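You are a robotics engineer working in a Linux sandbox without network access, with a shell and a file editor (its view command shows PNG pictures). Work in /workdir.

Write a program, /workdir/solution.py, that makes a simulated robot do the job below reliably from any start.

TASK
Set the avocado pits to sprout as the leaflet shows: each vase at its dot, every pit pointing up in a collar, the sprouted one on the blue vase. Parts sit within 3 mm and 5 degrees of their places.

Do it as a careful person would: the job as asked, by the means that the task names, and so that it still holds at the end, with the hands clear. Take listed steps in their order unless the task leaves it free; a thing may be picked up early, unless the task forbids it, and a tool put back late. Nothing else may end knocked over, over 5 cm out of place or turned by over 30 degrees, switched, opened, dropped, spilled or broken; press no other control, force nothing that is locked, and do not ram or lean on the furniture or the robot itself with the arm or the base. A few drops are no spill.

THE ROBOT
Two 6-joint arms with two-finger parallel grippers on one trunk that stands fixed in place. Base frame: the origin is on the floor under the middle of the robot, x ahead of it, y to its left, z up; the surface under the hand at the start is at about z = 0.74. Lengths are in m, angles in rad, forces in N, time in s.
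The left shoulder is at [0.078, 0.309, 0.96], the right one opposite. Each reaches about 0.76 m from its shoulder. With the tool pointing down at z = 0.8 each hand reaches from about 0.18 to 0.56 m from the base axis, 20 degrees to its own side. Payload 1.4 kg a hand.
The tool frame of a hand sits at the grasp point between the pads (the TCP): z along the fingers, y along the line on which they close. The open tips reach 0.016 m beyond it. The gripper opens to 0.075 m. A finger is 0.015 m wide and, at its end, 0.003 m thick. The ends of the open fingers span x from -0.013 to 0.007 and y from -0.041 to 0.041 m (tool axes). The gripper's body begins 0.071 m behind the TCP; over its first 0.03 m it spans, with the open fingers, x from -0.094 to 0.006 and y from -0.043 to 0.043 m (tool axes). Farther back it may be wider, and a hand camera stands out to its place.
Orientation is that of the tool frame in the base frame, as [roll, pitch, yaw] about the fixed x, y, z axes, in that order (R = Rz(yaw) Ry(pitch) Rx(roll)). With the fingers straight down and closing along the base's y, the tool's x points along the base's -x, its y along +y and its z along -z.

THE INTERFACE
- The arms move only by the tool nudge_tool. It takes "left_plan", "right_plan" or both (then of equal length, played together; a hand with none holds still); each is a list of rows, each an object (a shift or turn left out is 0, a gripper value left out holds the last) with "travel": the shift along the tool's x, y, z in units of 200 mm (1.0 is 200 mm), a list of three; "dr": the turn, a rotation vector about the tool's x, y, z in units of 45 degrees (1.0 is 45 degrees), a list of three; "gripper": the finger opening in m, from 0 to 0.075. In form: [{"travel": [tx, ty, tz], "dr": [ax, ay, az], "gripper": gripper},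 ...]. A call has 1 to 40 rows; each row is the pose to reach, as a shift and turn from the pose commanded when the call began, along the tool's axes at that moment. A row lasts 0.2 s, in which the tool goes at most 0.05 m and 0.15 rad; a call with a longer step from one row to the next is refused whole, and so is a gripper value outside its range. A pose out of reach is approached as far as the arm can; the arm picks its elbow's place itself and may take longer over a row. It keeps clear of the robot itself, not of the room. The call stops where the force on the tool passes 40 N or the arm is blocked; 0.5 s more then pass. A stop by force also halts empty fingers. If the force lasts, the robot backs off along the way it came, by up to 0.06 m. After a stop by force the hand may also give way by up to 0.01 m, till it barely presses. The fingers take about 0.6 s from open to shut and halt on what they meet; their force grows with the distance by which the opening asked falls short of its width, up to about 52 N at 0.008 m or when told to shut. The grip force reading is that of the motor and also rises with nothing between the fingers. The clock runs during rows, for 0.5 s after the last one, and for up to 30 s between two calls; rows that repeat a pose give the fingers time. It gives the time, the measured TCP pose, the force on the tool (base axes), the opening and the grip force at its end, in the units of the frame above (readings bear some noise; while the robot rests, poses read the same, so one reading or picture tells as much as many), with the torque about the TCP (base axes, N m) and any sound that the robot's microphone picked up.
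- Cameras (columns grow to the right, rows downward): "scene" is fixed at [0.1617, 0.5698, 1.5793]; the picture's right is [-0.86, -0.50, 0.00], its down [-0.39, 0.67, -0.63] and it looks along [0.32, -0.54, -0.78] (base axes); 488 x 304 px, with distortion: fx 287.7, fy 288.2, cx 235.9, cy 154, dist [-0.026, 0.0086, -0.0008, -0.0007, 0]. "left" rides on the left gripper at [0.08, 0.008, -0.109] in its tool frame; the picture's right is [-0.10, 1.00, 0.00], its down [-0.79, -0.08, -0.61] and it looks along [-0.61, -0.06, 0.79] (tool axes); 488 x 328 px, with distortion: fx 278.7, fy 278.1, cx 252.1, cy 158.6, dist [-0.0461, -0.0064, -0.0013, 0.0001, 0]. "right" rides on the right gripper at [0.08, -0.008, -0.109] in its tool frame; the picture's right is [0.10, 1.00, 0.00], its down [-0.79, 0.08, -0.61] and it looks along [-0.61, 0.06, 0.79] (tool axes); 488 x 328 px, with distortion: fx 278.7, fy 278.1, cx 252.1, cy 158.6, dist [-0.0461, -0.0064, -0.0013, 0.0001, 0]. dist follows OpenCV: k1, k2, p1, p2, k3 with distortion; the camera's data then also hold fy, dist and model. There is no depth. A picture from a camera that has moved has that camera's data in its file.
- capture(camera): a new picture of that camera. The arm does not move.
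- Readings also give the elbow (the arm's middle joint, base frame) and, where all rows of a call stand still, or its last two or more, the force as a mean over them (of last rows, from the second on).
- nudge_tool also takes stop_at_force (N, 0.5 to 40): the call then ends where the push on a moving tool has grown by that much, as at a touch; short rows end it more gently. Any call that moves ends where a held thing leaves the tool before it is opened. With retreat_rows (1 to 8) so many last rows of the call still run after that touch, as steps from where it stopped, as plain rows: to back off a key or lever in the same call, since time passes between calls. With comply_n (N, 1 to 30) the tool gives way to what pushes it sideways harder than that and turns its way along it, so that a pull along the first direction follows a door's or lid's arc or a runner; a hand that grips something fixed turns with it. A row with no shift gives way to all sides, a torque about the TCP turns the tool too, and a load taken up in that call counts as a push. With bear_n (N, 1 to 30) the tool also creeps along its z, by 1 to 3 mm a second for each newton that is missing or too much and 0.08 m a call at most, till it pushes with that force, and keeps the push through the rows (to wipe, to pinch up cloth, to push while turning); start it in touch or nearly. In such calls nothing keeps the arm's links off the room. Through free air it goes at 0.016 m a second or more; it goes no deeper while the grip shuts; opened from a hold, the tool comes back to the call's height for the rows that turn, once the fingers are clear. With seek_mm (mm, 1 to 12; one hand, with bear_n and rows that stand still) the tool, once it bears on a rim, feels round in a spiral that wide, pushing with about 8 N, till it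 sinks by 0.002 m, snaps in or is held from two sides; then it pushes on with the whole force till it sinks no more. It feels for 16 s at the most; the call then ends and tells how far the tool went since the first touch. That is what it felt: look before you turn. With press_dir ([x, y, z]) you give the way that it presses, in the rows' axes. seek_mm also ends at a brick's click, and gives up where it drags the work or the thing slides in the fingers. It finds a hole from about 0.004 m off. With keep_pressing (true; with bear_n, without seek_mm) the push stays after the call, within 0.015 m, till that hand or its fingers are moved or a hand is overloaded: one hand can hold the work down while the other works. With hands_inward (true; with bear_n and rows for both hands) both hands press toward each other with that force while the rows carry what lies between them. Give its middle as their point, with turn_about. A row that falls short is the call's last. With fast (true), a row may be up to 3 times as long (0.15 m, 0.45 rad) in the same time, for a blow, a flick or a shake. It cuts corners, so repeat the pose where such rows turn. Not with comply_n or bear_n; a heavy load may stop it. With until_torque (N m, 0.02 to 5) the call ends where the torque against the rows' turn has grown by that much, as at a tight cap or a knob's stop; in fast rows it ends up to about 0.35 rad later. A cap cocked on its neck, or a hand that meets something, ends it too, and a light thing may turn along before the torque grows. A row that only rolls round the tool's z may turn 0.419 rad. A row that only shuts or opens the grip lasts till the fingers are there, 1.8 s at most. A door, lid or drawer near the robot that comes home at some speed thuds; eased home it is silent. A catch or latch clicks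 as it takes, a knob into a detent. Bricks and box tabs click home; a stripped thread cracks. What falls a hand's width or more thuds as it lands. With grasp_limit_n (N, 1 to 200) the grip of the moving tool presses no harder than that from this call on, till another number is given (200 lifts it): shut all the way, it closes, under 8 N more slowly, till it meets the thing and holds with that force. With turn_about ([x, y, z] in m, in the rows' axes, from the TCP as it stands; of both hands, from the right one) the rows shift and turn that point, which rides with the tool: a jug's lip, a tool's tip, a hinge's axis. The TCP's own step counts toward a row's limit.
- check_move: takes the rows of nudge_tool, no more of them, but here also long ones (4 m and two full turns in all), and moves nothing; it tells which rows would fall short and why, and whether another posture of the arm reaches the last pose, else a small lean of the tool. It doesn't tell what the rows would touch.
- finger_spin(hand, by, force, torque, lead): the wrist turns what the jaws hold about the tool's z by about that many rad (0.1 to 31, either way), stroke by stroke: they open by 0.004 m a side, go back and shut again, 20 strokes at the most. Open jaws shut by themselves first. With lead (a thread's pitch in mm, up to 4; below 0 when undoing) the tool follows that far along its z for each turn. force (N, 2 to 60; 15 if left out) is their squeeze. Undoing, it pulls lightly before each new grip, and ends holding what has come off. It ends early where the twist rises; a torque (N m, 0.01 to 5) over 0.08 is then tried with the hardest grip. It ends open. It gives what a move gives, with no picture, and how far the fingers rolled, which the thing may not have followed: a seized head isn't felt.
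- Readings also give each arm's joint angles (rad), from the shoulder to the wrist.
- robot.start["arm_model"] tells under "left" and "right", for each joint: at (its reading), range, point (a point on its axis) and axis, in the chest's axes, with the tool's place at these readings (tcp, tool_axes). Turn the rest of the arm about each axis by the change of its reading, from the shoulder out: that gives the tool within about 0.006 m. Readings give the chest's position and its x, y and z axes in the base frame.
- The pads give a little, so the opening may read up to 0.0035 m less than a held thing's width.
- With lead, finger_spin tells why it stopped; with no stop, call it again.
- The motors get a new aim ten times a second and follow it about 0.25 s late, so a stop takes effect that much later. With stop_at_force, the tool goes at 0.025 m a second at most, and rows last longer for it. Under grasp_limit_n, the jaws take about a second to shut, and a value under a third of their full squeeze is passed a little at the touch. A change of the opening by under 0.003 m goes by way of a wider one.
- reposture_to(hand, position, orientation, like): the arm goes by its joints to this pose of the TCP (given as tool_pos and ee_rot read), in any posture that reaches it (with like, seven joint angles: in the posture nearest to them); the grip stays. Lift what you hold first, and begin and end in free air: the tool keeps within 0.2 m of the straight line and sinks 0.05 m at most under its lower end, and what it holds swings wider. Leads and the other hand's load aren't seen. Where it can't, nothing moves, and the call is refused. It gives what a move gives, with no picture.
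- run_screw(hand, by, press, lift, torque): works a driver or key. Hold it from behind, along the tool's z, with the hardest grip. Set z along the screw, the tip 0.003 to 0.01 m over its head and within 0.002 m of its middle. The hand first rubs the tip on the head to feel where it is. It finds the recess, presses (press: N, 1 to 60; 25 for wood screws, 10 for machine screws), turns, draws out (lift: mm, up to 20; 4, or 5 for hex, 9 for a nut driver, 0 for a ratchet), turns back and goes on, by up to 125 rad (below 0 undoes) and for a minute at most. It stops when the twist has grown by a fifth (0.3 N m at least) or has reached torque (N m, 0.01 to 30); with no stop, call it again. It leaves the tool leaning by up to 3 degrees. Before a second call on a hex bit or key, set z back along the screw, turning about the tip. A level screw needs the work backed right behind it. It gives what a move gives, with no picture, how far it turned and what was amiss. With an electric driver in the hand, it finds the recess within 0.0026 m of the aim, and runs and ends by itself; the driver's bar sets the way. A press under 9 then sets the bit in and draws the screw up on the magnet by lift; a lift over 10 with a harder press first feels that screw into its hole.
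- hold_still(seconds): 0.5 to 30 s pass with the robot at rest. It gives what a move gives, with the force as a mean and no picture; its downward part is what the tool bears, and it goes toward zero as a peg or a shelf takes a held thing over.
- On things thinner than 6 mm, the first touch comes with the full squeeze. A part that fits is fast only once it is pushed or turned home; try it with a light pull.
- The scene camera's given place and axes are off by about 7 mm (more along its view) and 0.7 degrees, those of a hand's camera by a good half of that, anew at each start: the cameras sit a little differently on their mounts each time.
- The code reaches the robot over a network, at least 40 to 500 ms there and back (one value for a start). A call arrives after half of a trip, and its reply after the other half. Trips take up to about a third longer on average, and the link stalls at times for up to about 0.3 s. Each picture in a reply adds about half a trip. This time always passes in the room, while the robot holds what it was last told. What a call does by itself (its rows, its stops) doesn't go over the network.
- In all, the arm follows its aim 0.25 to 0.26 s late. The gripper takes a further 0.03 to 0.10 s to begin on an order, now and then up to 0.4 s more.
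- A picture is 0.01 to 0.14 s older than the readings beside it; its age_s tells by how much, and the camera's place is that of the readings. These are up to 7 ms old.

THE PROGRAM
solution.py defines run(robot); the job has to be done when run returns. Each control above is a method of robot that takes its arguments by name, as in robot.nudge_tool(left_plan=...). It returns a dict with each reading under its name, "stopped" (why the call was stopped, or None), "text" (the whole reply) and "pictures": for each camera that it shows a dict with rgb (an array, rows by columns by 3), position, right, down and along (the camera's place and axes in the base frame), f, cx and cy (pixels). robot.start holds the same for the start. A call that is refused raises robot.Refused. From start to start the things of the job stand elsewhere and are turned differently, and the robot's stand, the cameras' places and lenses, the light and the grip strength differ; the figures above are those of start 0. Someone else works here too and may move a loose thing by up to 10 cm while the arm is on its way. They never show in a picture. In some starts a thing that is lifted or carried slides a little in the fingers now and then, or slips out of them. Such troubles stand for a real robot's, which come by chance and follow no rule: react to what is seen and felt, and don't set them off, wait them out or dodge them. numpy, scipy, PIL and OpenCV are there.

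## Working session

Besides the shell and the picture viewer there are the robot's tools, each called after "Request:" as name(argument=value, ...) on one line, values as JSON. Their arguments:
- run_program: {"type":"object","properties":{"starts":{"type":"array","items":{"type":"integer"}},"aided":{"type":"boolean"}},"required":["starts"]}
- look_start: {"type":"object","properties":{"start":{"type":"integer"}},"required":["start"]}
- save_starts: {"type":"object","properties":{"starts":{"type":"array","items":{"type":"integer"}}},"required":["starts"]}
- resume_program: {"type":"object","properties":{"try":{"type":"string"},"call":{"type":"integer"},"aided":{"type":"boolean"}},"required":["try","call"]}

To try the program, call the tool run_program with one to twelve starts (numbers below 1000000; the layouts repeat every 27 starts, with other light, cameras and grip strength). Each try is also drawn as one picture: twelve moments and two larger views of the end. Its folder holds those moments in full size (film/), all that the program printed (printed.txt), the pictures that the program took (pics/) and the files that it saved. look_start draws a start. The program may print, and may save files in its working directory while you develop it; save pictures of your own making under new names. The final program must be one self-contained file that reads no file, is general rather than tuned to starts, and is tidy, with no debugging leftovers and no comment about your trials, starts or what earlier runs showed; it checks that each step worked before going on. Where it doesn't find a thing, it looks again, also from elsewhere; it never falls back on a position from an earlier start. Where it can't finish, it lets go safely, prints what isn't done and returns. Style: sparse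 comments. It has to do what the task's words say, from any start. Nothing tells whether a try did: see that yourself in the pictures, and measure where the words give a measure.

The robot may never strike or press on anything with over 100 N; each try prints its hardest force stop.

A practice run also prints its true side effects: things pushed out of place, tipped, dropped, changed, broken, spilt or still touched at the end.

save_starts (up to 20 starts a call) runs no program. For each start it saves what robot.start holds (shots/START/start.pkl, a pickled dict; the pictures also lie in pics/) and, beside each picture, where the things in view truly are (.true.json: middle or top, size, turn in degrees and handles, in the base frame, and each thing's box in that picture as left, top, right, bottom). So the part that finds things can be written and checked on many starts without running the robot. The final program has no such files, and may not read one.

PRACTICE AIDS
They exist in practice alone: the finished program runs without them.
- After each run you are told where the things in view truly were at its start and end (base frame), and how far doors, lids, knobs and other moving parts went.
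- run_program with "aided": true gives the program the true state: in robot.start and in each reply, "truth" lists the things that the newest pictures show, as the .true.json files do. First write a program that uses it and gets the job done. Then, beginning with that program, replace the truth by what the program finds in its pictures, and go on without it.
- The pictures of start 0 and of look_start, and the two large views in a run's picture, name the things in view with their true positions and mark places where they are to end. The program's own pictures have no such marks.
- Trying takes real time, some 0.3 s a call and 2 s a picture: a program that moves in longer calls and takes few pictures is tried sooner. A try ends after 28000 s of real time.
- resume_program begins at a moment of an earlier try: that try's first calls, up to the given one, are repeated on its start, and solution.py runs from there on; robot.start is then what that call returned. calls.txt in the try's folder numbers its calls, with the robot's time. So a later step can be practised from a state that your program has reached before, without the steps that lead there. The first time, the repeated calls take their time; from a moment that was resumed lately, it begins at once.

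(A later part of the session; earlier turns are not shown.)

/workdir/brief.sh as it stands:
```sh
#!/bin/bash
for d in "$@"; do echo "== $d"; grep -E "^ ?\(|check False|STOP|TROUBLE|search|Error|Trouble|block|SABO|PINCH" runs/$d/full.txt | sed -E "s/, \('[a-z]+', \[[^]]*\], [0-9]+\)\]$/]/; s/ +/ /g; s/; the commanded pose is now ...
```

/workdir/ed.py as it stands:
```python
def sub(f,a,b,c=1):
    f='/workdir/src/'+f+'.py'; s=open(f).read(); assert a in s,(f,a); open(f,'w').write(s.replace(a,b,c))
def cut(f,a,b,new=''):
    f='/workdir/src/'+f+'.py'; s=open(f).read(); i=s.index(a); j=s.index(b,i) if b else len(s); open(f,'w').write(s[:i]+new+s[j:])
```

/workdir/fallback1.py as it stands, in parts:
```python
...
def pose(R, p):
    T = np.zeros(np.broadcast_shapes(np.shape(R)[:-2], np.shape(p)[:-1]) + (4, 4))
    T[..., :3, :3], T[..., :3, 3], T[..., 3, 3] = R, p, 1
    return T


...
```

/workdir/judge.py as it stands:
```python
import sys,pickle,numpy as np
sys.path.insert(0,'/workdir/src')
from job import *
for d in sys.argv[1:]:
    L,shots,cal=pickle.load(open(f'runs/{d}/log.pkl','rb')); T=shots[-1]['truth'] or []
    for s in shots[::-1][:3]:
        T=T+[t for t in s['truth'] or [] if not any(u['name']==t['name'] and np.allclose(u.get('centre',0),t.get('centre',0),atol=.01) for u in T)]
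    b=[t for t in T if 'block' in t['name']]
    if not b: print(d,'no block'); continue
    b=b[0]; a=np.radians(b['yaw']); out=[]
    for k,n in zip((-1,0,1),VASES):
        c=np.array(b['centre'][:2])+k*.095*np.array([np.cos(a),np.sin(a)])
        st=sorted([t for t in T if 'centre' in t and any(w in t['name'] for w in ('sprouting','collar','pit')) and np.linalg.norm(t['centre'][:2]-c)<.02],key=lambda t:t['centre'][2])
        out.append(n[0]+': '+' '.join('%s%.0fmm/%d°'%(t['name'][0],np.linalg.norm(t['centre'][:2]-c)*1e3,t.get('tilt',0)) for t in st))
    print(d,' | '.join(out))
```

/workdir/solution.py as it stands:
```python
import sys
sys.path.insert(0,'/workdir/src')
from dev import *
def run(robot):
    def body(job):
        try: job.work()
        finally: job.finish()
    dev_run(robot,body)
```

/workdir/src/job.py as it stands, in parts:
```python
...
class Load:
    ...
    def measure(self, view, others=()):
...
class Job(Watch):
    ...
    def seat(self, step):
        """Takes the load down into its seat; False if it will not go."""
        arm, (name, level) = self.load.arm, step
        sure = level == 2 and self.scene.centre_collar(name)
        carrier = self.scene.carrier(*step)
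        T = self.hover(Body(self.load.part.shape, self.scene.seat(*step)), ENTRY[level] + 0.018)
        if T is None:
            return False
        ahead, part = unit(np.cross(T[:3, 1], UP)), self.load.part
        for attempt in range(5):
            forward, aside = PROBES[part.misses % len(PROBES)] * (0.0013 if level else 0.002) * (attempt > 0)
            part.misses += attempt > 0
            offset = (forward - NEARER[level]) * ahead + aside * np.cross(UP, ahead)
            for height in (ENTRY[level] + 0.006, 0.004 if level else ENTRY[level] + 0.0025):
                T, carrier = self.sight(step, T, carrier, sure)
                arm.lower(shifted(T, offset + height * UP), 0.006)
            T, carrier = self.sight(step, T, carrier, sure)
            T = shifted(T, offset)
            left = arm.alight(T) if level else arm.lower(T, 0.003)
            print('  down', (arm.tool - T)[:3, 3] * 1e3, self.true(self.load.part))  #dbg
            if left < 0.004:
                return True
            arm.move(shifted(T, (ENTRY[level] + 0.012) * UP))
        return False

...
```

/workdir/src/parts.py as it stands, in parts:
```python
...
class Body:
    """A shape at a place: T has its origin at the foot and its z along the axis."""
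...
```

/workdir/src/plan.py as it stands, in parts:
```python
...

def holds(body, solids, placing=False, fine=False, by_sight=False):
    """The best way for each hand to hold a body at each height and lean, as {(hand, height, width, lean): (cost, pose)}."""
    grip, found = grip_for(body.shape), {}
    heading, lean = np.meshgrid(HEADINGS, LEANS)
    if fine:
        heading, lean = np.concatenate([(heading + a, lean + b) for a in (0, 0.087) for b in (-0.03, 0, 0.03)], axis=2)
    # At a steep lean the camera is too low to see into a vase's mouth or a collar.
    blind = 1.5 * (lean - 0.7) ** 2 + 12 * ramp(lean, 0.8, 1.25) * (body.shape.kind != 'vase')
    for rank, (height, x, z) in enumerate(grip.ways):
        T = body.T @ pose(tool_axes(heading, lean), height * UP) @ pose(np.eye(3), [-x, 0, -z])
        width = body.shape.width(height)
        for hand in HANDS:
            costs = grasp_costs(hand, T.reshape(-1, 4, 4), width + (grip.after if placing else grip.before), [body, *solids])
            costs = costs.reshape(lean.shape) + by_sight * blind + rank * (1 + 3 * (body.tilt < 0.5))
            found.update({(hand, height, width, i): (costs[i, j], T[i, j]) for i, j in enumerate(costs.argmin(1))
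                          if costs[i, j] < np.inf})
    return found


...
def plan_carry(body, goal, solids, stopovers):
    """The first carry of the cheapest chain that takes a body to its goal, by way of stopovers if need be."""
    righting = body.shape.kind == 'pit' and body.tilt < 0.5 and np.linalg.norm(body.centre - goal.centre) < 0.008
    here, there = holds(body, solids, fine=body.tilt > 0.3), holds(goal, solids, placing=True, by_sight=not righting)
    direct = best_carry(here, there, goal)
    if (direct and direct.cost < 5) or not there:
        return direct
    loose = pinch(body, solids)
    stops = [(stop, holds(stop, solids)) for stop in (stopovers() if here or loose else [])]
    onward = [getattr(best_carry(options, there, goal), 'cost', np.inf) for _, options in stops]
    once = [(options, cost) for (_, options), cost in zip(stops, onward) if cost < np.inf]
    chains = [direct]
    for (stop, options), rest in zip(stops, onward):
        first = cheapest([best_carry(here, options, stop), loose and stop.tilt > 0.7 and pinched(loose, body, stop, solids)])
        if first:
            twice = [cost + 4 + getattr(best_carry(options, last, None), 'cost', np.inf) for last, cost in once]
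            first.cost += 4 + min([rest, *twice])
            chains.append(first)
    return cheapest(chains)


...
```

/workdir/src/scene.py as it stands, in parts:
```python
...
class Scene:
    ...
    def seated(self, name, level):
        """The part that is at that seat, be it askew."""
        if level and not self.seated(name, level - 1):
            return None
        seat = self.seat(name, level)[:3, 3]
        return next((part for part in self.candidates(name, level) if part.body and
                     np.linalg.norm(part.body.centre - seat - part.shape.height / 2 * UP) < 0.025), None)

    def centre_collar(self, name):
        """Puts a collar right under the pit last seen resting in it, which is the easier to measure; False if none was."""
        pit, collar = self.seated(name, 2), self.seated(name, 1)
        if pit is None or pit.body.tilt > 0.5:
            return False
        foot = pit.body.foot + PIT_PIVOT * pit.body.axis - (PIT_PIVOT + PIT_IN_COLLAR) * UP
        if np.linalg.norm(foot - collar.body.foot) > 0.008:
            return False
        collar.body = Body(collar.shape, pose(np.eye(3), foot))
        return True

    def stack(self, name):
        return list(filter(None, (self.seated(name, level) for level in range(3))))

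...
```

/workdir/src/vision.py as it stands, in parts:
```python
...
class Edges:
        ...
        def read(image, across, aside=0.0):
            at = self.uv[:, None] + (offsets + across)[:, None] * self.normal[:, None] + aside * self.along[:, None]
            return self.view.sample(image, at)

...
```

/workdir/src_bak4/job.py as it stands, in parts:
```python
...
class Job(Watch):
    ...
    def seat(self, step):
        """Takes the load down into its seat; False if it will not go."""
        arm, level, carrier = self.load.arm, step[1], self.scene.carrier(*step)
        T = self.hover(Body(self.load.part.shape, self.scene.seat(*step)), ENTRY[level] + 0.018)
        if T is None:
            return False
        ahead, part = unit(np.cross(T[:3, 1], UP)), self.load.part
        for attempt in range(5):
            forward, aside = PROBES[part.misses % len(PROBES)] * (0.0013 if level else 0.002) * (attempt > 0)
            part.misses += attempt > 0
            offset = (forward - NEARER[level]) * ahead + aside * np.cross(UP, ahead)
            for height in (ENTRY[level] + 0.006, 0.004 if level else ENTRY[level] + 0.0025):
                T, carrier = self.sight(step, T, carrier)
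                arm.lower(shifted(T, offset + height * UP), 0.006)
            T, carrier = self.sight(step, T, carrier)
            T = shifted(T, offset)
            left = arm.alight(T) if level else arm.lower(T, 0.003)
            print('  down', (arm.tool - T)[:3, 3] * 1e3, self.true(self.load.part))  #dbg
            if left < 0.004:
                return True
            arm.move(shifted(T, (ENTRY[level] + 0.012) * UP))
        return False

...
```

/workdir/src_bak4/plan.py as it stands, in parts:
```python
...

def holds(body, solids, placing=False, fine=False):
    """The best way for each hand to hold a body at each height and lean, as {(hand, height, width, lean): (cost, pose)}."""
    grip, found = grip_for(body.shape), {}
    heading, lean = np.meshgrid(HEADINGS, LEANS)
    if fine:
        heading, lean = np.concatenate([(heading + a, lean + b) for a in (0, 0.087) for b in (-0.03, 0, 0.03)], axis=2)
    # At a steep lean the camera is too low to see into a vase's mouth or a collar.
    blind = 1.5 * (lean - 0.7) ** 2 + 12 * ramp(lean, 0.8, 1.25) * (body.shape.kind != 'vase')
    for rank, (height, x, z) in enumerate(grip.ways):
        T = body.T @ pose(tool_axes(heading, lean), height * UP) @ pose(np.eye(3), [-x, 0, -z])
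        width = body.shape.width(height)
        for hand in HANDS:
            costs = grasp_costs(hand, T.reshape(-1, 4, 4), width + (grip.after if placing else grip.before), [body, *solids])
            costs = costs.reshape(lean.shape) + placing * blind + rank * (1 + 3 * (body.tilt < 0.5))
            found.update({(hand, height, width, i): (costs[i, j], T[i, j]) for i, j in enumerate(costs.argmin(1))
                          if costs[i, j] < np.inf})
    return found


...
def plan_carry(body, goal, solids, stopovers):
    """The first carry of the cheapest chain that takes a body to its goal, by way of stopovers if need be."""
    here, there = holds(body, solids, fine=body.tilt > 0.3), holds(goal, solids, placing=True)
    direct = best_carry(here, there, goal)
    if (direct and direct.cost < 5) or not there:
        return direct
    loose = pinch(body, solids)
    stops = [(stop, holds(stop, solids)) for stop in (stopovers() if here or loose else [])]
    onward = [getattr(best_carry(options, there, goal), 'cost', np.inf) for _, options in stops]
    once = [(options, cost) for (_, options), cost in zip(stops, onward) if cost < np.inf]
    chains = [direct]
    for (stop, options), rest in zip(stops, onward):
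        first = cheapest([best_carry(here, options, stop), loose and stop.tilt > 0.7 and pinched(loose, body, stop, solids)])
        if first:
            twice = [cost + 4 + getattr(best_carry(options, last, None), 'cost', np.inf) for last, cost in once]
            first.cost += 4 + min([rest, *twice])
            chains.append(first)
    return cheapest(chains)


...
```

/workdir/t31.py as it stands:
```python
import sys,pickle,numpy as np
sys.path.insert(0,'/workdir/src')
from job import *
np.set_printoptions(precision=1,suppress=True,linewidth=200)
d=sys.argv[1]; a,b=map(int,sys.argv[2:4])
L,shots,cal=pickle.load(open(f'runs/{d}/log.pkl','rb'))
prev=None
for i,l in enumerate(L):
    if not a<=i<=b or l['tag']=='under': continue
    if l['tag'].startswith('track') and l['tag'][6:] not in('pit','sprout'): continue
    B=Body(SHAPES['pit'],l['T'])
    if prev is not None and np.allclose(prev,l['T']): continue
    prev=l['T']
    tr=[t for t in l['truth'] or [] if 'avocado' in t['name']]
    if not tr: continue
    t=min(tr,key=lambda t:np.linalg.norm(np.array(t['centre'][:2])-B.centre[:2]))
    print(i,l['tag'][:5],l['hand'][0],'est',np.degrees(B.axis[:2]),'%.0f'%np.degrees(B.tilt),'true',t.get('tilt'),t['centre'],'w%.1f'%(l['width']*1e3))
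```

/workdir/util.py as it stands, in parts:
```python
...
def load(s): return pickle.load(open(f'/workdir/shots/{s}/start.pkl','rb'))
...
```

Request:
run_program(starts=[108,135,109,110,112,117,119,120,121,122,130,131], aided=true)

```text
start 108: the program ran to its end; ended at 1257 s after 632 calls; force stops 0; side effects: none; picture: runs/037_start108/film.png
truly, at the start (base frame, m): stone vase block middle [0.664, -0.008, 0.767], turned 84.0 degrees; orange sprouting vase middle [0.512, 0.235, 0.787], turned 92.0 degrees; white pit collar middle [0.497, 0.07, 0.765], turned -23.0 degrees; plain avocado pit middle [0.496, -0.256, 0.781], turned -90.0 degrees; green sprouting vase middle [0.391, 0.1, 0.785], turned 157.0 degrees; white pit collar middle [0.384, -0.015, 0.753], turned -131.0 degrees; plain avocado pit middle [0.576, -0.321, 0.781], turned -90.0 degrees; blue sprouting vase middle [0.583, 0.376, 0.764], turned -178.0 degrees; white pit collar middle [0.406, -0.156, 0.754], turned -19.0 degrees; sprouted avocado pit middle [0.656, -0.256, 0.801], turned -90.0 degrees; short slate board middle [0.574, -0.046, 0.751], turned -90.0 degrees
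truly, at the end (base frame, m): stone vase block middle [0.664, -0.008, 0.767], turned 84.0 degrees; orange sprouting vase middle [0.655, -0.102, 0.799], turned 46.0 degrees; white pit collar middle [0.656, -0.101, 0.837], turned -45.0 degrees; plain avocado pit middle [0.663, -0.008, 0.878], turned -83.0 degrees; green sprouting vase middle [0.664, -0.007, 0.809], turned 123.0 degrees; white pit collar middle [0.663, -0.008, 0.857], turned -148.0 degrees; plain avocado pit middle [0.656, -0.101, 0.858], turned -73.0 degrees; blue sprouting vase middle [0.675, 0.087, 0.819], turned 52.0 degrees; white pit collar middle [0.674, 0.086, 0.877], turned -24.0 degrees; sprouted avocado pit middle [0.674, 0.086, 0.919], turned -92.0 degrees; red tape gun middle [0.424, 0.619, 0.769], turned 10.0 degrees
truly, parts that move: brown carton right bottom flap turns from 90 (shut) to 0 (open) degrees: -0 at the start, -0 to -0 on the way, -0 at the end
cpu 60 pics 162 done 111111111 trouble 2 [187]  check True [ 2.67 -1.65 57.21] [-0.57  2.64  0.55] [(

start 135: the program ran to its end; ended at 884 s after 483 calls; force stops 0; side effects: none; picture: runs/037_start135/film.png
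truly, at the start (base frame, m): stone vase block middle [0.664, -0.008, 0.767], turned 84.0 degrees; orange sprouting vase middle [0.512, 0.235, 0.787], turned 92.0 degrees; white pit collar middle [0.497, 0.07, 0.765], turned -23.0 degrees; plain avocado pit middle [0.496, -0.256, 0.781], turned -90.0 degrees; green sprouting vase middle [0.391, 0.1, 0.785], turned 157.0 degrees; white pit collar middle [0.384, -0.015, 0.753], turned -131.0 degrees; plain avocado pit middle [0.576, -0.321, 0.781], turned -90.0 degrees; blue sprouting vase middle [0.583, 0.376, 0.764], turned -178.0 degrees; white pit collar middle [0.406, -0.156, 0.754], turned -19.0 degrees; sprouted avocado pit middle [0.656, -0.256, 0.801], turned -90.0 degrees; red tape gun middle [0.424, 0.619, 0.769], turned 10.0 degrees; short slate board middle [0.574, -0.046, 0.751], turned -90.0 degrees; brown carton right bottom flap middle [0.265, 0.79, 0.744], turned to -0.0 degrees (shut 90.0, open 0.0)
truly, at the end (base frame, m): stone vase block middle [0.664, -0.008, 0.767], turned 84.0 degrees; orange sprouting vase middle [0.653, -0.102, 0.799], turned 95.0 degrees; white pit collar middle [0.652, -0.102, 0.837], turned -46.0 degrees; plain avocado pit middle [0.665, -0.008, 0.878], turned 157.0 degrees; green sprouting vase middle [0.665, -0.008, 0.809], turned 124.0 degrees; white pit collar middle [0.665, -0.008, 0.857], turned -144.0 degrees; plain avocado pit middle [0.652, -0.102, 0.858], turned -73.0 degrees; blue sprouting vase middle [0.675, 0.086, 0.819], turned 46.0 degrees; white pit collar middle [0.676, 0.086, 0.877], turned -27.0 degrees; sprouted avocado pit middle [0.675, 0.085, 0.919], turned -91.0 degrees; red tape gun middle [0.424, 0.619, 0.769], turned 10.0 degrees
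truly, parts that move: brown carton right bottom flap turns from 90 (shut) to 0 (open) degrees: -0 at the start, -0 to -0 on the way, -0 at the end; brown carton right wall turns from 90 (shut) to 0 (open) degrees: 2 at the start, 2 to 2 on the way, 2 at the end
cpu 45 pics 123 done 111111111 trouble 1 [139]    track sprout 85 0.85 0.85 0.69 1.3 [ 0.51  1.3  -0.

start 109: the program ran to its end; ended at 796 s after 435 calls; force stops 0; side effects: none; picture: runs/037_start109/film.png
truly, at the start (base frame, m): stone vase block middle [0.539, 0.061, 0.767], turned -91.0 degrees; orange sprouting vase middle [0.549, 0.345, 0.787], turned -116.0 degrees; white pit collar middle [0.383, 0.157, 0.765], turned -3.0 degrees; plain avocado pit middle [0.426, -0.148, 0.781], turned -91.0 degrees; green sprouting vase middle [0.378, 0.271, 0.797], turned -34.0 degrees; white pit collar middle [0.446, 0.038, 0.765], turned -120.0 degrees; plain avocado pit middle [0.505, -0.214, 0.781], turned -91.0 degrees; blue sprouting vase middle [0.636, 0.34, 0.807], turned 8.0 degrees; white pit collar middle [0.34, -0.048, 0.754], turned 128.0 degrees; sprouted avocado pit middle [0.587, -0.15, 0.801], turned -91.0 degrees; short slate board middle [0.509, 0.061, 0.751], turned -91.0 degrees
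truly, at the end (base frame, m): stone vase block middle [0.539, 0.061, 0.767], turned -91.0 degrees; orange sprouting vase middle [0.54, 0.156, 0.799], turned -135.0 degrees; white pit collar middle [0.54, 0.06, 0.857], turned -16.0 degrees; plain avocado pit middle [0.542, 0.156, 0.858], turned -59.0 degrees; green sprouting vase middle [0.538, 0.06, 0.809], turned -58.0 degrees; white pit collar middle [0.542, 0.156, 0.837], turned -108.0 degrees; plain avocado pit middle [0.539, 0.06, 0.878], turned -66.0 degrees; blue sprouting vase middle [0.537, -0.034, 0.819], turned -79.0 degrees; white pit collar middle [0.538, -0.033, 0.877], turned 145.0 degrees; sprouted avocado pit middle [0.538, -0.032, 0.919], turned -105.0 degrees
cpu 32 pics 117 done 111111111 trouble 0 [151]    track sprout 98 0.7 0.7 0.7 0.9 [ 0.42 -0.67 -0.02]

start 110: the program ran to its end; ended at 629 s after 404 calls; force stops 0; side effects: none; picture: runs/037_start110/film.png
truly, at the start (base frame, m): stone vase block middle [0.557, 0.124, 0.767], turned 97.0 degrees; orange sprouting vase middle [0.496, 0.314, 0.787], turned 180.0 degrees; white pit collar middle [0.352, 0.095, 0.754], turned -40.0 degrees; plain avocado pit middle [0.438, -0.169, 0.781], turned -90.0 degrees; green sprouting vase middle [0.391, 0.24, 0.797], turned 26.0 degrees; white pit collar middle [0.448, 0.048, 0.765], turned 30.0 degrees; plain avocado pit middle [0.518, -0.235, 0.781], turned -90.0 degrees; blue sprouting vase middle [0.608, 0.363, 0.807], turned 170.0 degrees; white pit collar middle [0.335, -0.013, 0.753], turned 105.0 degrees; sprouted avocado pit middle [0.598, -0.17, 0.801], turned -90.0 degrees; short slate board middle [0.518, 0.04, 0.751], turned -90.0 degrees
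truly, at the end (base frame, m): stone vase block middle [0.557, 0.124, 0.767], turned 97.0 degrees; orange sprouting vase middle [0.568, 0.031, 0.799], turned 153.0 degrees; white pit collar middle [0.545, 0.218, 0.877], turned -39.0 degrees; plain avocado pit middle [0.568, 0.031, 0.858], turned -44.0 degrees; green sprouting vase middle [0.556, 0.124, 0.809], turned 15.0 degrees; white pit collar middle [0.567, 0.031, 0.837], turned 30.0 degrees; plain avocado pit middle [0.557, 0.125, 0.878], turned -58.0 degrees; blue sprouting vase middle [0.544, 0.219, 0.819], turned 150.0 degrees; white pit collar middle [0.556, 0.125, 0.857], turned 128.0 degrees; sprouted avocado pit middle [0.544, 0.218, 0.919], turned -70.0 degrees; red tape gun middle [0.374, 0.719, 0.769], turned 10.0 degrees
cpu 25 pics 98 done 111111111 trouble 0 [120]    track sprout 91 0.77 0.77 0.73 1.1 [0.22 0.88 1.07]

start 112: the program ran to its end; ended at 623 s after 343 calls; force stops 0; side effects: none; picture: runs/037_start112/film.png
truly, at the start (base frame, m): stone vase block middle [0.62, 0.035, 0.767], turned -86.0 degrees; orange sprouting vase middle [0.505, 0.344, 0.787], turned 65.0 degrees; white pit collar middle [0.438, 0.126, 0.765], turned -102.0 degrees; plain avocado pit middle [0.445, -0.16, 0.781], turned -90.0 degrees; green sprouting vase middle [0.336, 0.211, 0.785], turned 151.0 degrees; white pit collar middle [0.379, 0.013, 0.765], turned 20.0 degrees; plain avocado pit middle [0.525, -0.225, 0.781], turned -90.0 degrees; blue sprouting vase middle [0.6, 0.281, 0.807], turned 94.0 degrees; white pit collar middle [0.471, -0.085, 0.765], turned -132.0 degrees; sprouted avocado pit middle [0.606, -0.16, 0.801], turned -90.0 degrees; red tape gun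 middle [0.374, 0.719, 0.769], turned 10.0 degrees; short slate board middle [0.525, 0.05, 0.751], turned -90.0 degrees
truly, at the end (base frame, m): stone vase block middle [0.62, 0.035, 0.767], turned -86.0 degrees; orange sprouting vase middle [0.613, 0.13, 0.799], turned 37.0 degrees; white pit collar middle [0.625, -0.06, 0.877], turned -128.0 degrees; plain avocado pit middle [0.614, 0.13, 0.858], turned -58.0 degrees; green sprouting vase middle [0.62, 0.035, 0.809], turned 120.0 degrees; white pit collar middle [0.614, 0.13, 0.837], turned 41.0 degrees; plain avocado pit middle [0.621, 0.037, 0.878], turned -68.0 degrees; blue sprouting vase middle [0.626, -0.06, 0.819], turned 73.0 degrees; white pit collar middle [0.621, 0.036, 0.857], turned -115.0 degrees; sprouted avocado pit middle [0.625, -0.06, 0.919], turned -77.0 degrees; red tape gun middle [0.374, 0.719, 0.769], turned 10.0 degrees
cpu 27 pics 87 done 111111111 trouble 0 [102]    track sprout 94 0.74 0.74 0.67 1.1 [ 0.76 -0.74  0.

start 117: the program ran to its end; ended at 566 s after 327 calls; force stops 0; side effects: none; picture: runs/037_start117/film.png
truly, at the start (base frame, m): stone vase block middle [0.566, -0.029, 0.767], turned -66.0 degrees; orange sprouting vase middle [0.491, 0.271, 0.787], turned -122.0 degrees; white pit collar middle [0.334, 0.027, 0.753], turned 126.0 degrees; plain avocado pit middle [0.428, -0.208, 0.781], turned -92.0 degrees; green sprouting vase middle [0.405, 0.216, 0.797], turned 99.0 degrees; white pit collar middle [0.424, 0.003, 0.765], turned -92.0 degrees; plain avocado pit middle [0.506, -0.275, 0.781], turned -92.0 degrees; blue sprouting vase middle [0.626, 0.232, 0.807], turned 142.0 degrees; white pit collar middle [0.369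, -0.118, 0.765], turned 27.0 degrees; sprouted avocado pit middle [0.589, -0.212, 0.801], turned -92.0 degrees; short slate board middle [0.514, 0.0, 0.751], turned -92.0 degrees
truly, at the end (base frame, m): stone vase block middle [0.566, -0.029, 0.767], turned -66.0 degrees; orange sprouting vase middle [0.529, 0.057, 0.799], turned -149.0 degrees; white pit collar middle [0.605, -0.117, 0.877], turned 104.0 degrees; plain avocado pit middle [0.566, -0.03, 0.878], turned -87.0 degrees; green sprouting vase middle [0.566, -0.029, 0.809], turned 69.0 degrees; white pit collar middle [0.529, 0.057, 0.837], turned -92.0 degrees; plain avocado pit middle [0.529, 0.057, 0.858], turned -53.0 degrees; blue sprouting vase middle [0.605, -0.117, 0.819], turned 107.0 degrees; white pit collar middle [0.566, -0.03, 0.857], turned 43.0 degrees; sprouted avocado pit middle [0.605, -0.117, 0.919], turned -104.0 degrees; red tape gun middle [0.374, 0.669, 0.769], turned 10.0 degrees
cpu 23 pics 85 done 111111111 trouble 0 [101]    track sprout 78 0.77 0.77 0.72 1.0 [ 2.12 -0.12  0.

start 119: the program ran to its end; ended at 595 s after 350 calls; force stops 0; side effects: none; picture: runs/037_start119/film.png
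truly, at the start (base frame, m): stone vase block middle [0.543, 0.122, 0.767], turned -95.0 degrees; orange sprouting vase middle [0.486, 0.352, 0.787], turned 172.0 degrees; white pit collar middle [0.374, 0.179, 0.765], turned 88.0 degrees; plain avocado pit middle [0.423, -0.163, 0.781], turned -92.0 degrees; green sprouting vase middle [0.373, 0.293, 0.797], turned 10.0 degrees; white pit collar middle [0.338, 0.016, 0.754], turned 136.0 degrees; plain avocado pit middle [0.501, -0.231, 0.781], turned -92.0 degrees; blue sprouting vase middle [0.557, 0.4, 0.795], turned 108.0 degrees; white pit collar middle [0.424, -0.003, 0.765], turned 69.0 degrees; sprouted avocado pit middle [0.583, -0.168, 0.801], turned -92.0 degrees; short slate board middle [0.508, 0.044, 0.751], turned -91.0 degrees
truly, at the end (base frame, m): stone vase block middle [0.543, 0.122, 0.767], turned -95.0 degrees; orange sprouting vase middle [0.55, 0.216, 0.799], turned 163.0 degrees; white pit collar middle [0.543, 0.121, 0.857], turned 87.0 degrees; plain avocado pit middle [0.551, 0.216, 0.858], turned -51.0 degrees; green sprouting vase middle [0.543, 0.122, 0.809], turned -12.0 degrees; white pit collar middle [0.534, 0.027, 0.877], turned 125.0 degrees; plain avocado pit middle [0.543, 0.121, 0.878], turned -59.0 degrees; blue sprouting vase middle [0.535, 0.027, 0.819], turned 74.0 degrees; white pit collar middle [0.551, 0.216, 0.837], turned 101.0 degrees; sprouted avocado pit middle [0.534, 0.027, 0.919], turned -69.0 degrees
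cpu 24 pics 85 done 111111111 trouble 0 [101]    track sprout 72 0.82 0.82 0.7 0.5 [-2.25 -0.88  2.2

start 120: the program ran to its end; ended at 711 s after 395 calls; force stops 0; side effects: none; picture: runs/037_start120/film.png
truly, at the start (base frame, m): stone vase block middle [0.578, 0.115, 0.767], turned -106.0 degrees; orange sprouting vase middle [0.509, 0.348, 0.787], turned 160.0 degrees; white pit collar middle [0.397, 0.202, 0.765], turned 47.0 degrees; plain avocado pit middle [0.445, -0.16, 0.781], turned -90.0 degrees; green sprouting vase middle [0.382, 0.293, 0.797], turned 135.0 degrees; white pit collar middle [0.403, 0.078, 0.765], turned -139.0 degrees; plain avocado pit middle [0.526, -0.225, 0.781], turned -90.0 degrees; blue sprouting vase middle [0.589, 0.368, 0.807], turned -44.0 degrees; white pit collar middle [0.343, -0.076, 0.753], turned -10.0 degrees; sprouted avocado pit middle [0.606, -0.16, 0.801], turned -90.0 degrees; short slate board middle [0.525, 0.05, 0.751], turned -90.0 degrees
truly, at the end (base frame, m): stone vase block middle [0.578, 0.115, 0.767], turned -106.0 degrees; orange sprouting vase middle [0.602, 0.207, 0.799], turned 151.0 degrees; white pit collar middle [0.552, 0.025, 0.877], turned 20.0 degrees; plain avocado pit middle [0.603, 0.207, 0.858], turned -49.0 degrees; green sprouting vase middle [0.578, 0.115, 0.809], turned 113.0 degrees; white pit collar middle [0.603, 0.207, 0.837], turned -118.0 degrees; plain avocado pit middle [0.577, 0.116, 0.878], turned -80.0 degrees; blue sprouting vase middle [0.552, 0.024, 0.819], turned -84.0 degrees; white pit collar middle [0.577, 0.116, 0.857], turned 8.0 degrees; sprouted avocado pit middle [0.553, 0.025, 0.919], turned -68.0 degrees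; red tape gun middle [0.374, 0.719, 0.769], turned 10.0 degrees
cpu 26 pics 103 done 111111111 trouble 0 [125]    track sprout 73 0.83 0.83 0.72 0.3 [ 0.32 -1.41 -0.

start 121: the program ran to its end; ended at 650 s after 407 calls; force stops 0; side effects: none; picture: runs/037_start121/film.png
truly, at the start (base frame, m): stone vase block middle [0.63, -0.002, 0.767], turned 110.0 degrees; orange sprouting vase middle [0.521, 0.289, 0.787], turned 86.0 degrees; white pit collar middle [0.496, 0.107, 0.765], turned 103.0 degrees; plain avocado pit middle [0.495, -0.21, 0.781], turned -90.0 degrees; green sprouting vase middle [0.452, 0.196, 0.797], turned -150.0 degrees; white pit collar middle [0.388, 0.034, 0.753], turned -54.0 degrees; plain avocado pit middle [0.575, -0.275, 0.781], turned -90.0 degrees; blue sprouting vase middle [0.683, 0.261, 0.807], turned 171.0 degrees; white pit collar middle [0.389, -0.124, 0.753], turned 4.0 degrees; sprouted avocado pit middle [0.656, -0.21, 0.801], turned -90.0 degrees; red tape gun middle [0.424, 0.669, 0.769], turned 10.0 degrees; short slate board middle [0.575, 0.0, 0.751], turned -90.0 degrees
truly, at the end (base frame, m): stone vase block middle [0.63, -0.002, 0.767], turned 110.0 degrees; orange sprouting vase middle [0.662, -0.092, 0.799], turned 52.0 degrees; white pit collar middle [0.662, -0.093, 0.837], turned 85.0 degrees; plain avocado pit middle [0.662, -0.093, 0.858], turned -82.0 degrees; green sprouting vase middle [0.63, -0.003, 0.809], turned -172.0 degrees; white pit collar middle [0.63, -0.002, 0.857], turned -42.0 degrees; plain avocado pit middle [0.63, -0.002, 0.878], turned -84.0 degrees; blue sprouting vase middle [0.599, 0.088, 0.819], turned 151.0 degrees; white pit collar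 middle [0.598, 0.088, 0.877], turned 22.0 degrees; sprouted avocado pit middle [0.598, 0.088, 0.919], turned -74.0 degrees
cpu 25 pics 94 done 111111111 trouble 0 [113]    track sprout 75 0.85 0.85 0.7 1.1 [ 0.93  2.08 -0.2

start 122: the program ran to its end; ended at 733 s after 427 calls; force stops 0; side effects: none; picture: runs/037_start122/film.png
truly, at the start (base frame, m): stone vase block middle [0.558, -0.018, 0.767], turned 96.0 degrees; orange sprouting vase middle [0.525, 0.27, 0.787], turned -90.0 degrees; white pit collar middle [0.343, 0.138, 0.753], turned 67.0 degrees; plain avocado pit middle [0.445, -0.21, 0.781], turned -90.0 degrees; green sprouting vase middle [0.469, 0.203, 0.797], turned -168.0 degrees; white pit collar middle [0.435, 0.033, 0.765], turned 47.0 degrees; plain avocado pit middle [0.525, -0.275, 0.781], turned -90.0 degrees; blue sprouting vase middle [0.579, 0.365, 0.795], turned -153.0 degrees; white pit collar middle [0.42, -0.093, 0.765], turned 169.0 degrees; sprouted avocado pit middle [0.606, -0.21, 0.801], turned -90.0 degrees; short slate board middle [0.525, 0.0, 0.751], turned -90.0 degrees
truly, at the end (base frame, m): stone vase block middle [0.558, -0.018, 0.767], turned 96.0 degrees; orange sprouting vase middle [0.567, -0.113, 0.799], turned -98.0 degrees; white pit collar middle [0.548, 0.078, 0.877], turned 73.0 degrees; plain avocado pit middle [0.558, -0.018, 0.878], turned -37.0 degrees; green sprouting vase middle [0.557, -0.018, 0.809], turned 172.0 degrees; white pit collar middle [0.558, -0.018, 0.857], turned 37.0 degrees; plain avocado pit middle [0.568, -0.112, 0.858], turned -47.0 degrees; blue sprouting vase middle [0.548, 0.077, 0.819], turned 172.0 degrees; white pit collar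 middle [0.568, -0.112, 0.837], turned 161.0 degrees; sprouted avocado pit middle [0.548, 0.078, 0.919], turned -46.0 degrees
cpu 34 pics 115 done 111111111 trouble 0 [136]  check True [ 1.38  1.97 57.25] [1.82 0.46 0.24] [('pl

start 130: the program ran to its end; ended at 1285 s after 664 calls; force stops 0; side effects: none; picture: runs/037_start130/film.png
truly, at the start (base frame, m): stone vase block middle [0.612, 0.046, 0.767], turned 79.0 degrees; orange sprouting vase middle [0.494, 0.329, 0.787], turned 42.0 degrees; white pit collar middle [0.356, 0.184, 0.754], turned -166.0 degrees; plain avocado pit middle [0.445, -0.16, 0.781], turned -90.0 degrees; green sprouting vase middle [0.41, 0.3, 0.797], turned -111.0 degrees; white pit collar middle [0.386, 0.012, 0.765], turned -89.0 degrees; plain avocado pit middle [0.525, -0.225, 0.781], turned -90.0 degrees; blue sprouting vase middle [0.612, 0.368, 0.807], turned 128.0 degrees; white pit collar middle [0.384, -0.071, 0.765], turned -140.0 degrees; sprouted avocado pit middle [0.606, -0.16, 0.801], turned -90.0 degrees; short slate board middle [0.525, 0.05, 0.751], turned -90.0 degrees
truly, at the end (base frame, m): stone vase block middle [0.612, 0.046, 0.767], turned 79.0 degrees; orange sprouting vase middle [0.595, -0.048, 0.799], turned 67.0 degrees; white pit collar middle [0.631, 0.14, 0.877], turned -169.0 degrees; plain avocado pit middle [0.595, -0.049, 0.858], turned -145.0 degrees; green sprouting vase middle [0.612, 0.046, 0.809], turned -161.0 degrees; white pit collar middle [0.595, -0.049, 0.837], turned -104.0 degrees; plain avocado pit middle [0.612, 0.046, 0.878], turned -75.0 degrees; blue sprouting vase middle [0.629, 0.14, 0.819], turned 103.0 degrees; white pit collar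 middle [0.612, 0.046, 0.857], turned -114.0 degrees; sprouted avocado pit middle [0.63, 0.14, 0.919], turned -40.0 degrees; red tape gun middle [0.374, 0.719, 0.769], turned 10.0 degrees
cpu 43 pics 176 done 111111111 trouble 3 [219]    track sprout 83 0.86 0.86 0.72 1.4 [-1.13  1.21  0.

start 131: the program ran to its end; ended at 649 s after 326 calls; force stops 0; side effects: none; picture: runs/037_start131/film.png
truly, at the start (base frame, m): stone vase block middle [0.551, 0.103, 0.767], turned -90.0 degrees; orange sprouting vase middle [0.54, 0.408, 0.787], turned 173.0 degrees; white pit collar middle [0.406, 0.227, 0.765], turned 165.0 degrees; plain avocado pit middle [0.443, -0.108, 0.781], turned -90.0 degrees; green sprouting vase middle [0.497, 0.313, 0.797], turned -90.0 degrees; white pit collar middle [0.354, 0.052, 0.754], turned -86.0 degrees; plain avocado pit middle [0.523, -0.173, 0.781], turned -90.0 degrees; blue sprouting vase middle [0.64, 0.34, 0.807], turned 134.0 degrees; white pit collar middle [0.432, 0.012, 0.765], turned -90.0 degrees; sprouted avocado pit middle [0.603, -0.107, 0.801], turned -90.0 degrees; red tape gun middle [0.374, 0.769, 0.769], turned 10.0 degrees
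truly, at the end (base frame, m): stone vase block middle [0.551, 0.103, 0.767], turned -90.0 degrees; orange sprouting vase middle [0.551, 0.198, 0.799], turned 161.0 degrees; white pit collar middle [0.551, 0.104, 0.857], turned 151.0 degrees; plain avocado pit middle [0.55, 0.198, 0.858], turned -54.0 degrees; green sprouting vase middle [0.551, 0.103, 0.809], turned -113.0 degrees; white pit collar middle [0.55, 0.008, 0.877], turned -109.0 degrees; plain avocado pit middle [0.551, 0.104, 0.878], turned -61.0 degrees; blue sprouting vase middle [0.551, 0.008, 0.819], turned 106.0 degrees; white pit collar middle [0.55, 0.198, 0.837], turned -88.0 degrees; sprouted avocado pit middle [0.551, 0.009, 0.919], turned -80.0 degrees; red tape gun middle [0.374, 0.769, 0.769], turned 10.0 degrees
cpu 26 pics 91 done 111111111 trouble 0 [105]    track sprout 98 0.79 0.79 0.7 1.1 [ 0.11 -0.07  0.4
```

```bash
cd /workdir
python judge.py $(ls runs | grep ^037) | cut -c5-; ./brief.sh 037_start108 037_start130 | grep -vE "\((orange|green|blue), [01]\)" | cut -c1-100
```

```text
start108 o: o1mm/0° w2mm/0° p2mm/1° | g: g1mm/0° w1mm/0° p1mm/3° | b: b1mm/0° w0mm/0° s0mm/2°
start109 o: o1mm/0° w1mm/0° p1mm/1° | g: g1mm/0° w1mm/0° p1mm/1° | b: b0mm/0° w1mm/0° s2mm/1°
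start110 o: o1mm/0° w2mm/0° p1mm/1° | g: g1mm/0° w1mm/0° p1mm/1° | b: b2mm/0° w1mm/0° s1mm/1°
start112 o: o0mm/0° w1mm/0° p1mm/1° | g: g0mm/0° w1mm/0° p2mm/2° | b: b1mm/0° w2mm/0° s2mm/1°
start117 o: o2mm/0° w2mm/0° p2mm/0° | g: g0mm/0° w1mm/0° p1mm/1° | b: b1mm/0° w1mm/0° s1mm/1°
start119 o: o1mm/0° w1mm/0° p1mm/1° | g: g0mm/0° w1mm/0° p1mm/1° | b: b0mm/0° w1mm/0° s1mm/0°
start120 o: o2mm/0° w1mm/0° p1mm/1° | g: g0mm/0° w1mm/0° p1mm/2° | b: b0mm/0° w1mm/0° s2mm/1°
start121 o: o1mm/0° w2mm/0° p2mm/2° | g: g1mm/0° w0mm/0° p0mm/1° | b: b2mm/0° w1mm/0° s1mm/1°
start122 o: o1mm/0° w0mm/0° p0mm/3° | g: g1mm/0° w0mm/0° p0mm/2° | b: b1mm/0° w2mm/0° s2mm/2°
start130 o: o1mm/0° w2mm/0° p2mm/2° | g: g0mm/0° w0mm/0° p0mm/1° | b: b1mm/0° w1mm/0° s1mm/2°
start131 o: o0mm/0° w1mm/0° p1mm/1° | g: g0mm/0° w1mm/0° p1mm/1° | b: b0mm/0° w1mm/0° s1mm/1°
start135 o: o1mm/0° w2mm/0° p2mm/1° | g: g1mm/0° w1mm/0° p1mm/1° | b: b1mm/0° w2mm/0° s2mm/2°
== 037_start108
[65] check False [-1.08 -2.77 57.22] [-1.03 1.56 0.01] [(white, [0.663, -0.008, 0.857], 0)]
[75] check False [ 7.58 5.37 56.54] [-2.79 -1.14 -3.67] [(white, [0.664, -0.007, 0.857], 0)]
 (orange, 2) pit right 1.0 h 0.021 lean 45 t 627
 (green, 2) pit right 5.4 h 0.021 lean 55 t 694
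[105] STOP row 9 (right hand): the held thing left the tool [ 0.4 -0.1 -1.3] 0.0159 
 TROUBLE the right arm found no free way
 (green, 2) pit right 21.0 h 0.022 lean 40 stopover t 780
 STOP row 7 (right hand): the held thing left the tool [-0.4 0.1 0.5] 0.0241 
 TROUBLE the lift was stopped
 (green, 2) pit right 22.7 h 0.022 lean 40 stopover t 870
 (green, 2) pit right 12.4 h 0.021 lean 34 t 933
 (blue, 2) sprout right 11.5 h 0.021 lean 55 stopover t 1024
 (blue, 2) sprout left 7.4 h 0.021 lean 55 t 1077
 (blue, 2) sprout left 3.9 h 0.021 lean 24 t 1149
== 037_start130
 STOP row 7 (left hand): the held thing left the tool [0.5 0.5 0.2] 0.0292 
 TROUBLE the lift was stopped
 (orange, 2) pit right 1.0 h 0.021 lean 40 t 485
[93] check False [ 5.7 4.44 56.84] [-1.15 -0.63 0.75] [(plain, [0.596, -0.047, 0.858], 8)]
 (orange, 2) pit right 1.4 h 0.021 lean 68 t 553
[98] STOP row 5 (right hand): the held thing left the tool [ 0.2 -0.5 -1.2] 0.0231 
 TROUBLE the right arm found no free way
[115] check False [ 1.42 15.57 55.13] [-1.44 -7.19 -0.99] [(plain, [0.594, -0.047, 0.858], 16)]
 (orange, 2) pit right 3.2 h 0.021 lean 54 t 641
[126] check False [-7.95 3.52 56.64] [ 1.13 0.48 -0.02] [(plain, [0.594, -0.048, 0.858], 8)]
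 (orange, 2) pit left 1.7 h 0.021 lean 79 t 730
 (orange, 2) pit left 2.7 h 0.021 lean 79 t 743
 STOP row 7 (left hand): the held thing left the tool [ 1.4 -0.8 0.2] 0.014 
 TROUBLE the lift was stopped
[148] check False [-12.69 9.14 55.13] [ 3.23 -1.88 -0.14] [(plain, [0.593, -0.048, 0.858], 15)]
 (orange, 2) pit left 2.2 h 0.021 lean 81 t 834
[159] check False [-11.85 8.35 55.44] [ 1.17 0.07 -0.29] [(plain, [0.594, -0.048, 0.858], 16)]
 (orange, 2) pit left 2.2 h 0.021 lean 80 t 911
 (green, 2) pit right 3.0 h 0.021 lean 50 t 984
 (blue, 2) sprout right 6.6 h 0.021 lean 55 stopover t 1074
 (blue, 2) sprout left 2.4 h 0.021 lean 46 t 1125
[202] check False [-9.02 9.28 55.82] [ 3.81 -2.71 -0.06] [(white, [0.63, 0.14, 0.877], 0)]
 (blue, 2) sprout left 2.1 h 0.021 lean 78 t 1201
```

```bash
cd /workdir; export OMP_NUM_THREADS=1; python t31.py 037_start130 115 170 | cut -c1-90; awk '/t 641/{f=1} f{print} /^\[126\]/{exit}' runs/037_start130/full.txt | sed -E "s/ +/ /g" | cut -c1-130 | grep -E "under|alight|down|at \[|shut";  awk '/t 834/{f=1} f{print} /^\[159\]/{exit}' runs/037_start130/full.txt | sed -E "s/ +/ /g" | cut -c1-130 | grep -E "under|alight|down|at \[|shut"; python t31.py 037_start130 190 205 | cut -c1-90
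```

```text
115 track l est [ 1.4 15.6] 16 true 16 [0.594, -0.047, 0.858] w3.9
117 track r est [ 1.1 15.6] 16 true 16 [0.594, -0.047, 0.858] w49.6
118 track r est [ 1.2 15.6] 16 true 16 [0.594, -0.047, 0.858] w49.6
119 in ha r est [ 1.9 16. ] 16 true 16 [0.594, -0.047, 0.9] w32.9
120 in ha r est [0.3 0.5] 1 true 1 [0.596, -0.049, 0.889] w32.9
122 in ha r est [ 0.  -0.8] 1 true 0 [0.596, -0.048, 0.875] w32.9
124 in ha r est [-0.5  0.9] 1 true 1 [0.595, -0.048, 0.862] w32.9
126 track r est [-8.   3.5] 9 true 8 [0.594, -0.048, 0.858] w44.1
129 track l est [-7.9  3.6] 9 true 8 [0.594, -0.048, 0.858] w49.9
130 track l est [-7.9  3.6] 9 true 8 [0.594, -0.048, 0.858] w49.9
131 track l est [-7.8  3.7] 9 true 8 [0.594, -0.048, 0.858] w49.9
141 track r est [-0.2 -0. ] 0 true 1 [0.606, -0.16, 0.801] w3.9
144 track r est [-0.3 -0.2] 0 true 1 [0.606, -0.16, 0.801] w3.9
147 confi r est [-10.4   8.6] 14 true 15 [0.593, -0.048, 0.858] w3.9
148 track r est [-12.7   9.1] 16 true 15 [0.593, -0.048, 0.858] w3.9
150 track l est [-12.5   9.4] 16 true 15 [0.593, -0.048, 0.858] w49.6
151 track l est [-12.4   9.5] 16 true 15 [0.593, -0.048, 0.858] w49.6
152 in ha l est [-11.9   9.4] 15 true 15 [0.592, -0.047, 0.898] w32.7
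153 in ha l est [ 0.2 -0.5] 1 true 1 [0.597, -0.05, 0.889] w32.7
155 in ha l est [ 0.2 -0.3] 0 true 1 [0.598, -0.05, 0.878] w32.7
157 in ha l est [-0.3  0.2] 0 true 0 [0.598, -0.05, 0.863] w32.7
159 track l est [-11.8   8.3] 15 true 16 [0.594, -0.048, 0.858] w43.6
162 track l est [-11.7   8.5] 15 true 16 [0.594, -0.048, 0.858] w49.9
163 track l est [-11.7   8.5] 15 true 16 [0.594, -0.048, 0.858] w49.9
164 in ha l est [-11.8   8.6] 15 true 15 [0.594, -0.048, 0.899] w33.9
165 in ha l est [ 0.1 -0.5] 0 true 1 [0.595, -0.051, 0.888] w33.9
167 in ha l est [-0.  -0.1] 0 true 1 [0.595, -0.05, 0.874] w33.9
169 in ha l est [0.1 0. ] 0 true 1 [0.596, -0.05, 0.861] w33.9
[118] at [-0.37 0.13 -1.39] [ 0.2 0.3 -0.7]
 shut 0.0329 [1.73 0.82 2.11]
[120] under 186 0.61 [-0.65 0.27 -1.57] False
[122] under 189 0.7 [-0.69 0.27 -0.92] False
[124] under 94 0.37 [-0.81 0.19 -0.47] False
[125] alight [ 0.45 -0.32 1.08] [-0.6 -0.3 0.1]
 alight [-0.11 -0.53 1.48] [-0.2 -0.6 0.4]
 alight [-0.27 0.23 1.31] [ 0. -0.4 0.4]
 alight [ 0.22 -0.04 1.21] [-0.5 -0.7 -0.4]
 alight [ 0.05 -0.29 1.58] [-0.8 -1.1 0. ]
 down [ 0.05 -0.29 1.58] [('plain', [0.595, -0.048, 0.862], 1), ('white', [0.594, -0.048, 0.837], 0)]
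[151] at [ 0.37 -0.45 0.13] [ 0.7 -0.4 0. ]
 shut 0.0327 [-0.36 0.38 -0.4 ]
[153] under 197 0.04 [-0.14 -0.27 -0.02] False
[155] under 192 0.11 [ 0.02 -0.05 0.25] False
[157] under 138 0.53 [ 0.06 -0.06 -1.02] False
[158] alight [ 0.99 -0.63 1.89] [-1.9 1.5 -0.2]
 alight [0.4 0.42 1.3 ] [-0.2 0.3 1.3]
 alight [-0.06 -0.53 1.77] [-0.3 1.3 0.2]
 alight [-0.16 -0.32 1.55] [-2.5 1.2 0.3]
 alight [-0.03 -0.08 1.41] [-1.1 1.4 0.8]
 down [-0.03 -0.08 1.41] [('plain', [0.598, -0.05, 0.863], 0), ('white', [0.594, -0.049, 0.837], 0)]
190 track r est [-0.5  0.4] 1 true 1 [0.445, -0.16, 0.801] w43.3
193 track l est [-0.5  0.4] 1 true 1 [0.445, -0.16, 0.801] w49.3
194 track l est [-0.4  0.5] 1 true 1 [0.445, -0.16, 0.801] w49.3
195 in ha l est [0.3 1.1] 1 true 1 [0.445, -0.16, 0.843] w34.1
196 in ha l est [ 0.1 -1.6] 2 true 2 [0.629, 0.139, 0.946] w33.8
198 in ha l est [0.  0.1] 0 true 1 [0.63, 0.14, 0.937] w33.8
200 in ha l est [0.1 0.1] 0 true 1 [0.631, 0.14, 0.92] w33.8
202 track l est [-9.   9.3] 13 true 14 [0.625, 0.145, 0.918] w44.2
205 track l est [-9.1  9.2] 13 true 14 [0.625, 0.145, 0.918] w49.6
```

```bash
cd /workdir; export OMP_NUM_THREADS=1; cat > e10.py <<'E'
from ed import *
import shutil
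shutil.copy('src_bak4/job.py','src/job.py')
sub('job','''        arm, level, carrier = self.load.arm, step[1], self.scene.carrier(*step)
''','''        arm, (name, level) = self.load.arm, step
        if level == 2:
            self.scene.centre_collar(name)
        carrier = self.scene.carrier(*step)
''')
cut('scene','''    def centre_collar(self, name):''','''    def stack(self, name):''','''    def centre_collar(self, name):
        """Puts a collar right under the pit, if any, that was last seen resting in it; the pit is easier to measure."""
        pit, collar = self.seated(name, 2), self.seated(name, 1)
        if pit and pit.body.tilt < 0.5:
            foot = pit.body.foot + PIT_PIVOT * pit.body.axis - (PIT_PIVOT + PIT_IN_COLLAR) * UP
            if np.linalg.norm(foot - collar.body.foot) < 0.008:
                collar.body = Body(collar.shape, pose(np.eye(3), foot))

''')
sub('plan','''def holds(body, solids, placing=False, fine=False, by_sight=False):''','''def holds(body, solids, placing=False, fine=False):''')
sub('plan','by_sight * blind','placing * blind')
sub('plan','''    righting = body.shape.kind == 'pit' and body.tilt < 0.5 and np.linalg.norm(body.centre - goal.centre) < 0.008
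    here, there = holds(body, solids, fine=body.tilt > 0.3), holds(goal, solids, placing=True, by_sight=not righting)
''','''    here, there = holds(body, solids, fine=body.tilt > 0.3), holds(goal, solids, placing=True)
''')
E
python e10.py; diff src_bak4/plan.py src/plan.py | head -40; python build.py; python -m pyflakes solution.py 2>/dev/null || echo nopyflakes; awk 'length>130' solution.py | wc -l; awk '{print length}' solution.py | sort -n | tail -3; wc solution.py; grep -n "print(" solution.py; python - <<'E'
import ast,re,collections
s=open('/workdir/solution.py').read(); t=ast.parse(s)
names=collections.Counter(re.findall(r'[A-Za-z_]\w*',s))
defs=set()
for n in ast.walk(t):
    if isinstance(n,(ast.FunctionDef,ast.ClassDef)): defs.add(n.name)
    if isinstance(n,ast.Name) and isinstance(n.ctx,ast.Store): defs.add(n.id)
    if isinstance(n,ast.Attribute) and isinstance(n.ctx,ast.Store): defs.add(n.attr)
    if isinstance(n,ast.alias): defs.add(n.asname or n.name)
print([d for d in defs if names[d]<2])
loads={n.attr for n in ast.walk(t) if isinstance(n,ast.Attribute) and isinstance(n.ctx,ast.Load)}
print([n.attr for n in ast.walk(t) if isinstance(n,ast.Attribute) and isinstance(n.ctx,ast.Store) and n.attr not in loads])
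for f in ast.walk(t):
    if isinstance(f,ast.FunctionDef):
        st={n.id for n in ast.walk(f) if isinstance(n,ast.Name) and isinstance(n.ctx,ast.Store)}|{a.arg for a in f.args.args}
        ld={n.id for n in ast.walk(f) if isinstance(n,ast.Name) and isinstance(n.ctx,ast.Load)}
        u=st-ld-{'_','self'}
        if u: print(f.name,u)
E
```

```text
85a86,92
> def raised(hand, T, heights):
>     """The posture at T, and those that can be had at some heights over it; the tool tilts where the wrist's range ends."""
>     q = postures(hand, shifted(T, np.append(0, heights)[:, None] * UP))[0]
>     q[1:, 3] = np.minimum(q[1:, 3], Q_HIGH[3] - 0.6 * JOINT_MARGIN[3])
>     return [q[0], *q[1:][reachable(hand, fk(hand, q[1:]), 0.5, 0.45)[1]]]
> 
> 
88,91d94
<     def lifted(T):
<         q, ok = reachable(hand, shifted(T, np.array([0, 0.03, 0.06, 0.09, 0.12, 0.16, 0.22])[:, None] * UP), 0.5, 0.45)
<         return [q[0], *q[1:][ok[1:]]]
< 
106c109
<     ups, downs = lifted(start), lifted(goal)
---
>     ups, downs = [raised(hand, T, [0.03, 0.06, 0.09, 0.12, 0.16, 0.22]) for T in (start, goal)]
nopyflakes
3
132
133
138
  2187  13542 106336 solution.py
2185:            print('Stopped:', trouble)
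2187:    print('Not in place: ' + ', '.join(left) if left else 'All three pits are set to sprout.')
['camera_pose', 'ray']
['calibration', 'agree', 'miss']
__init__ {'stage'}
outline {'eye'}
```

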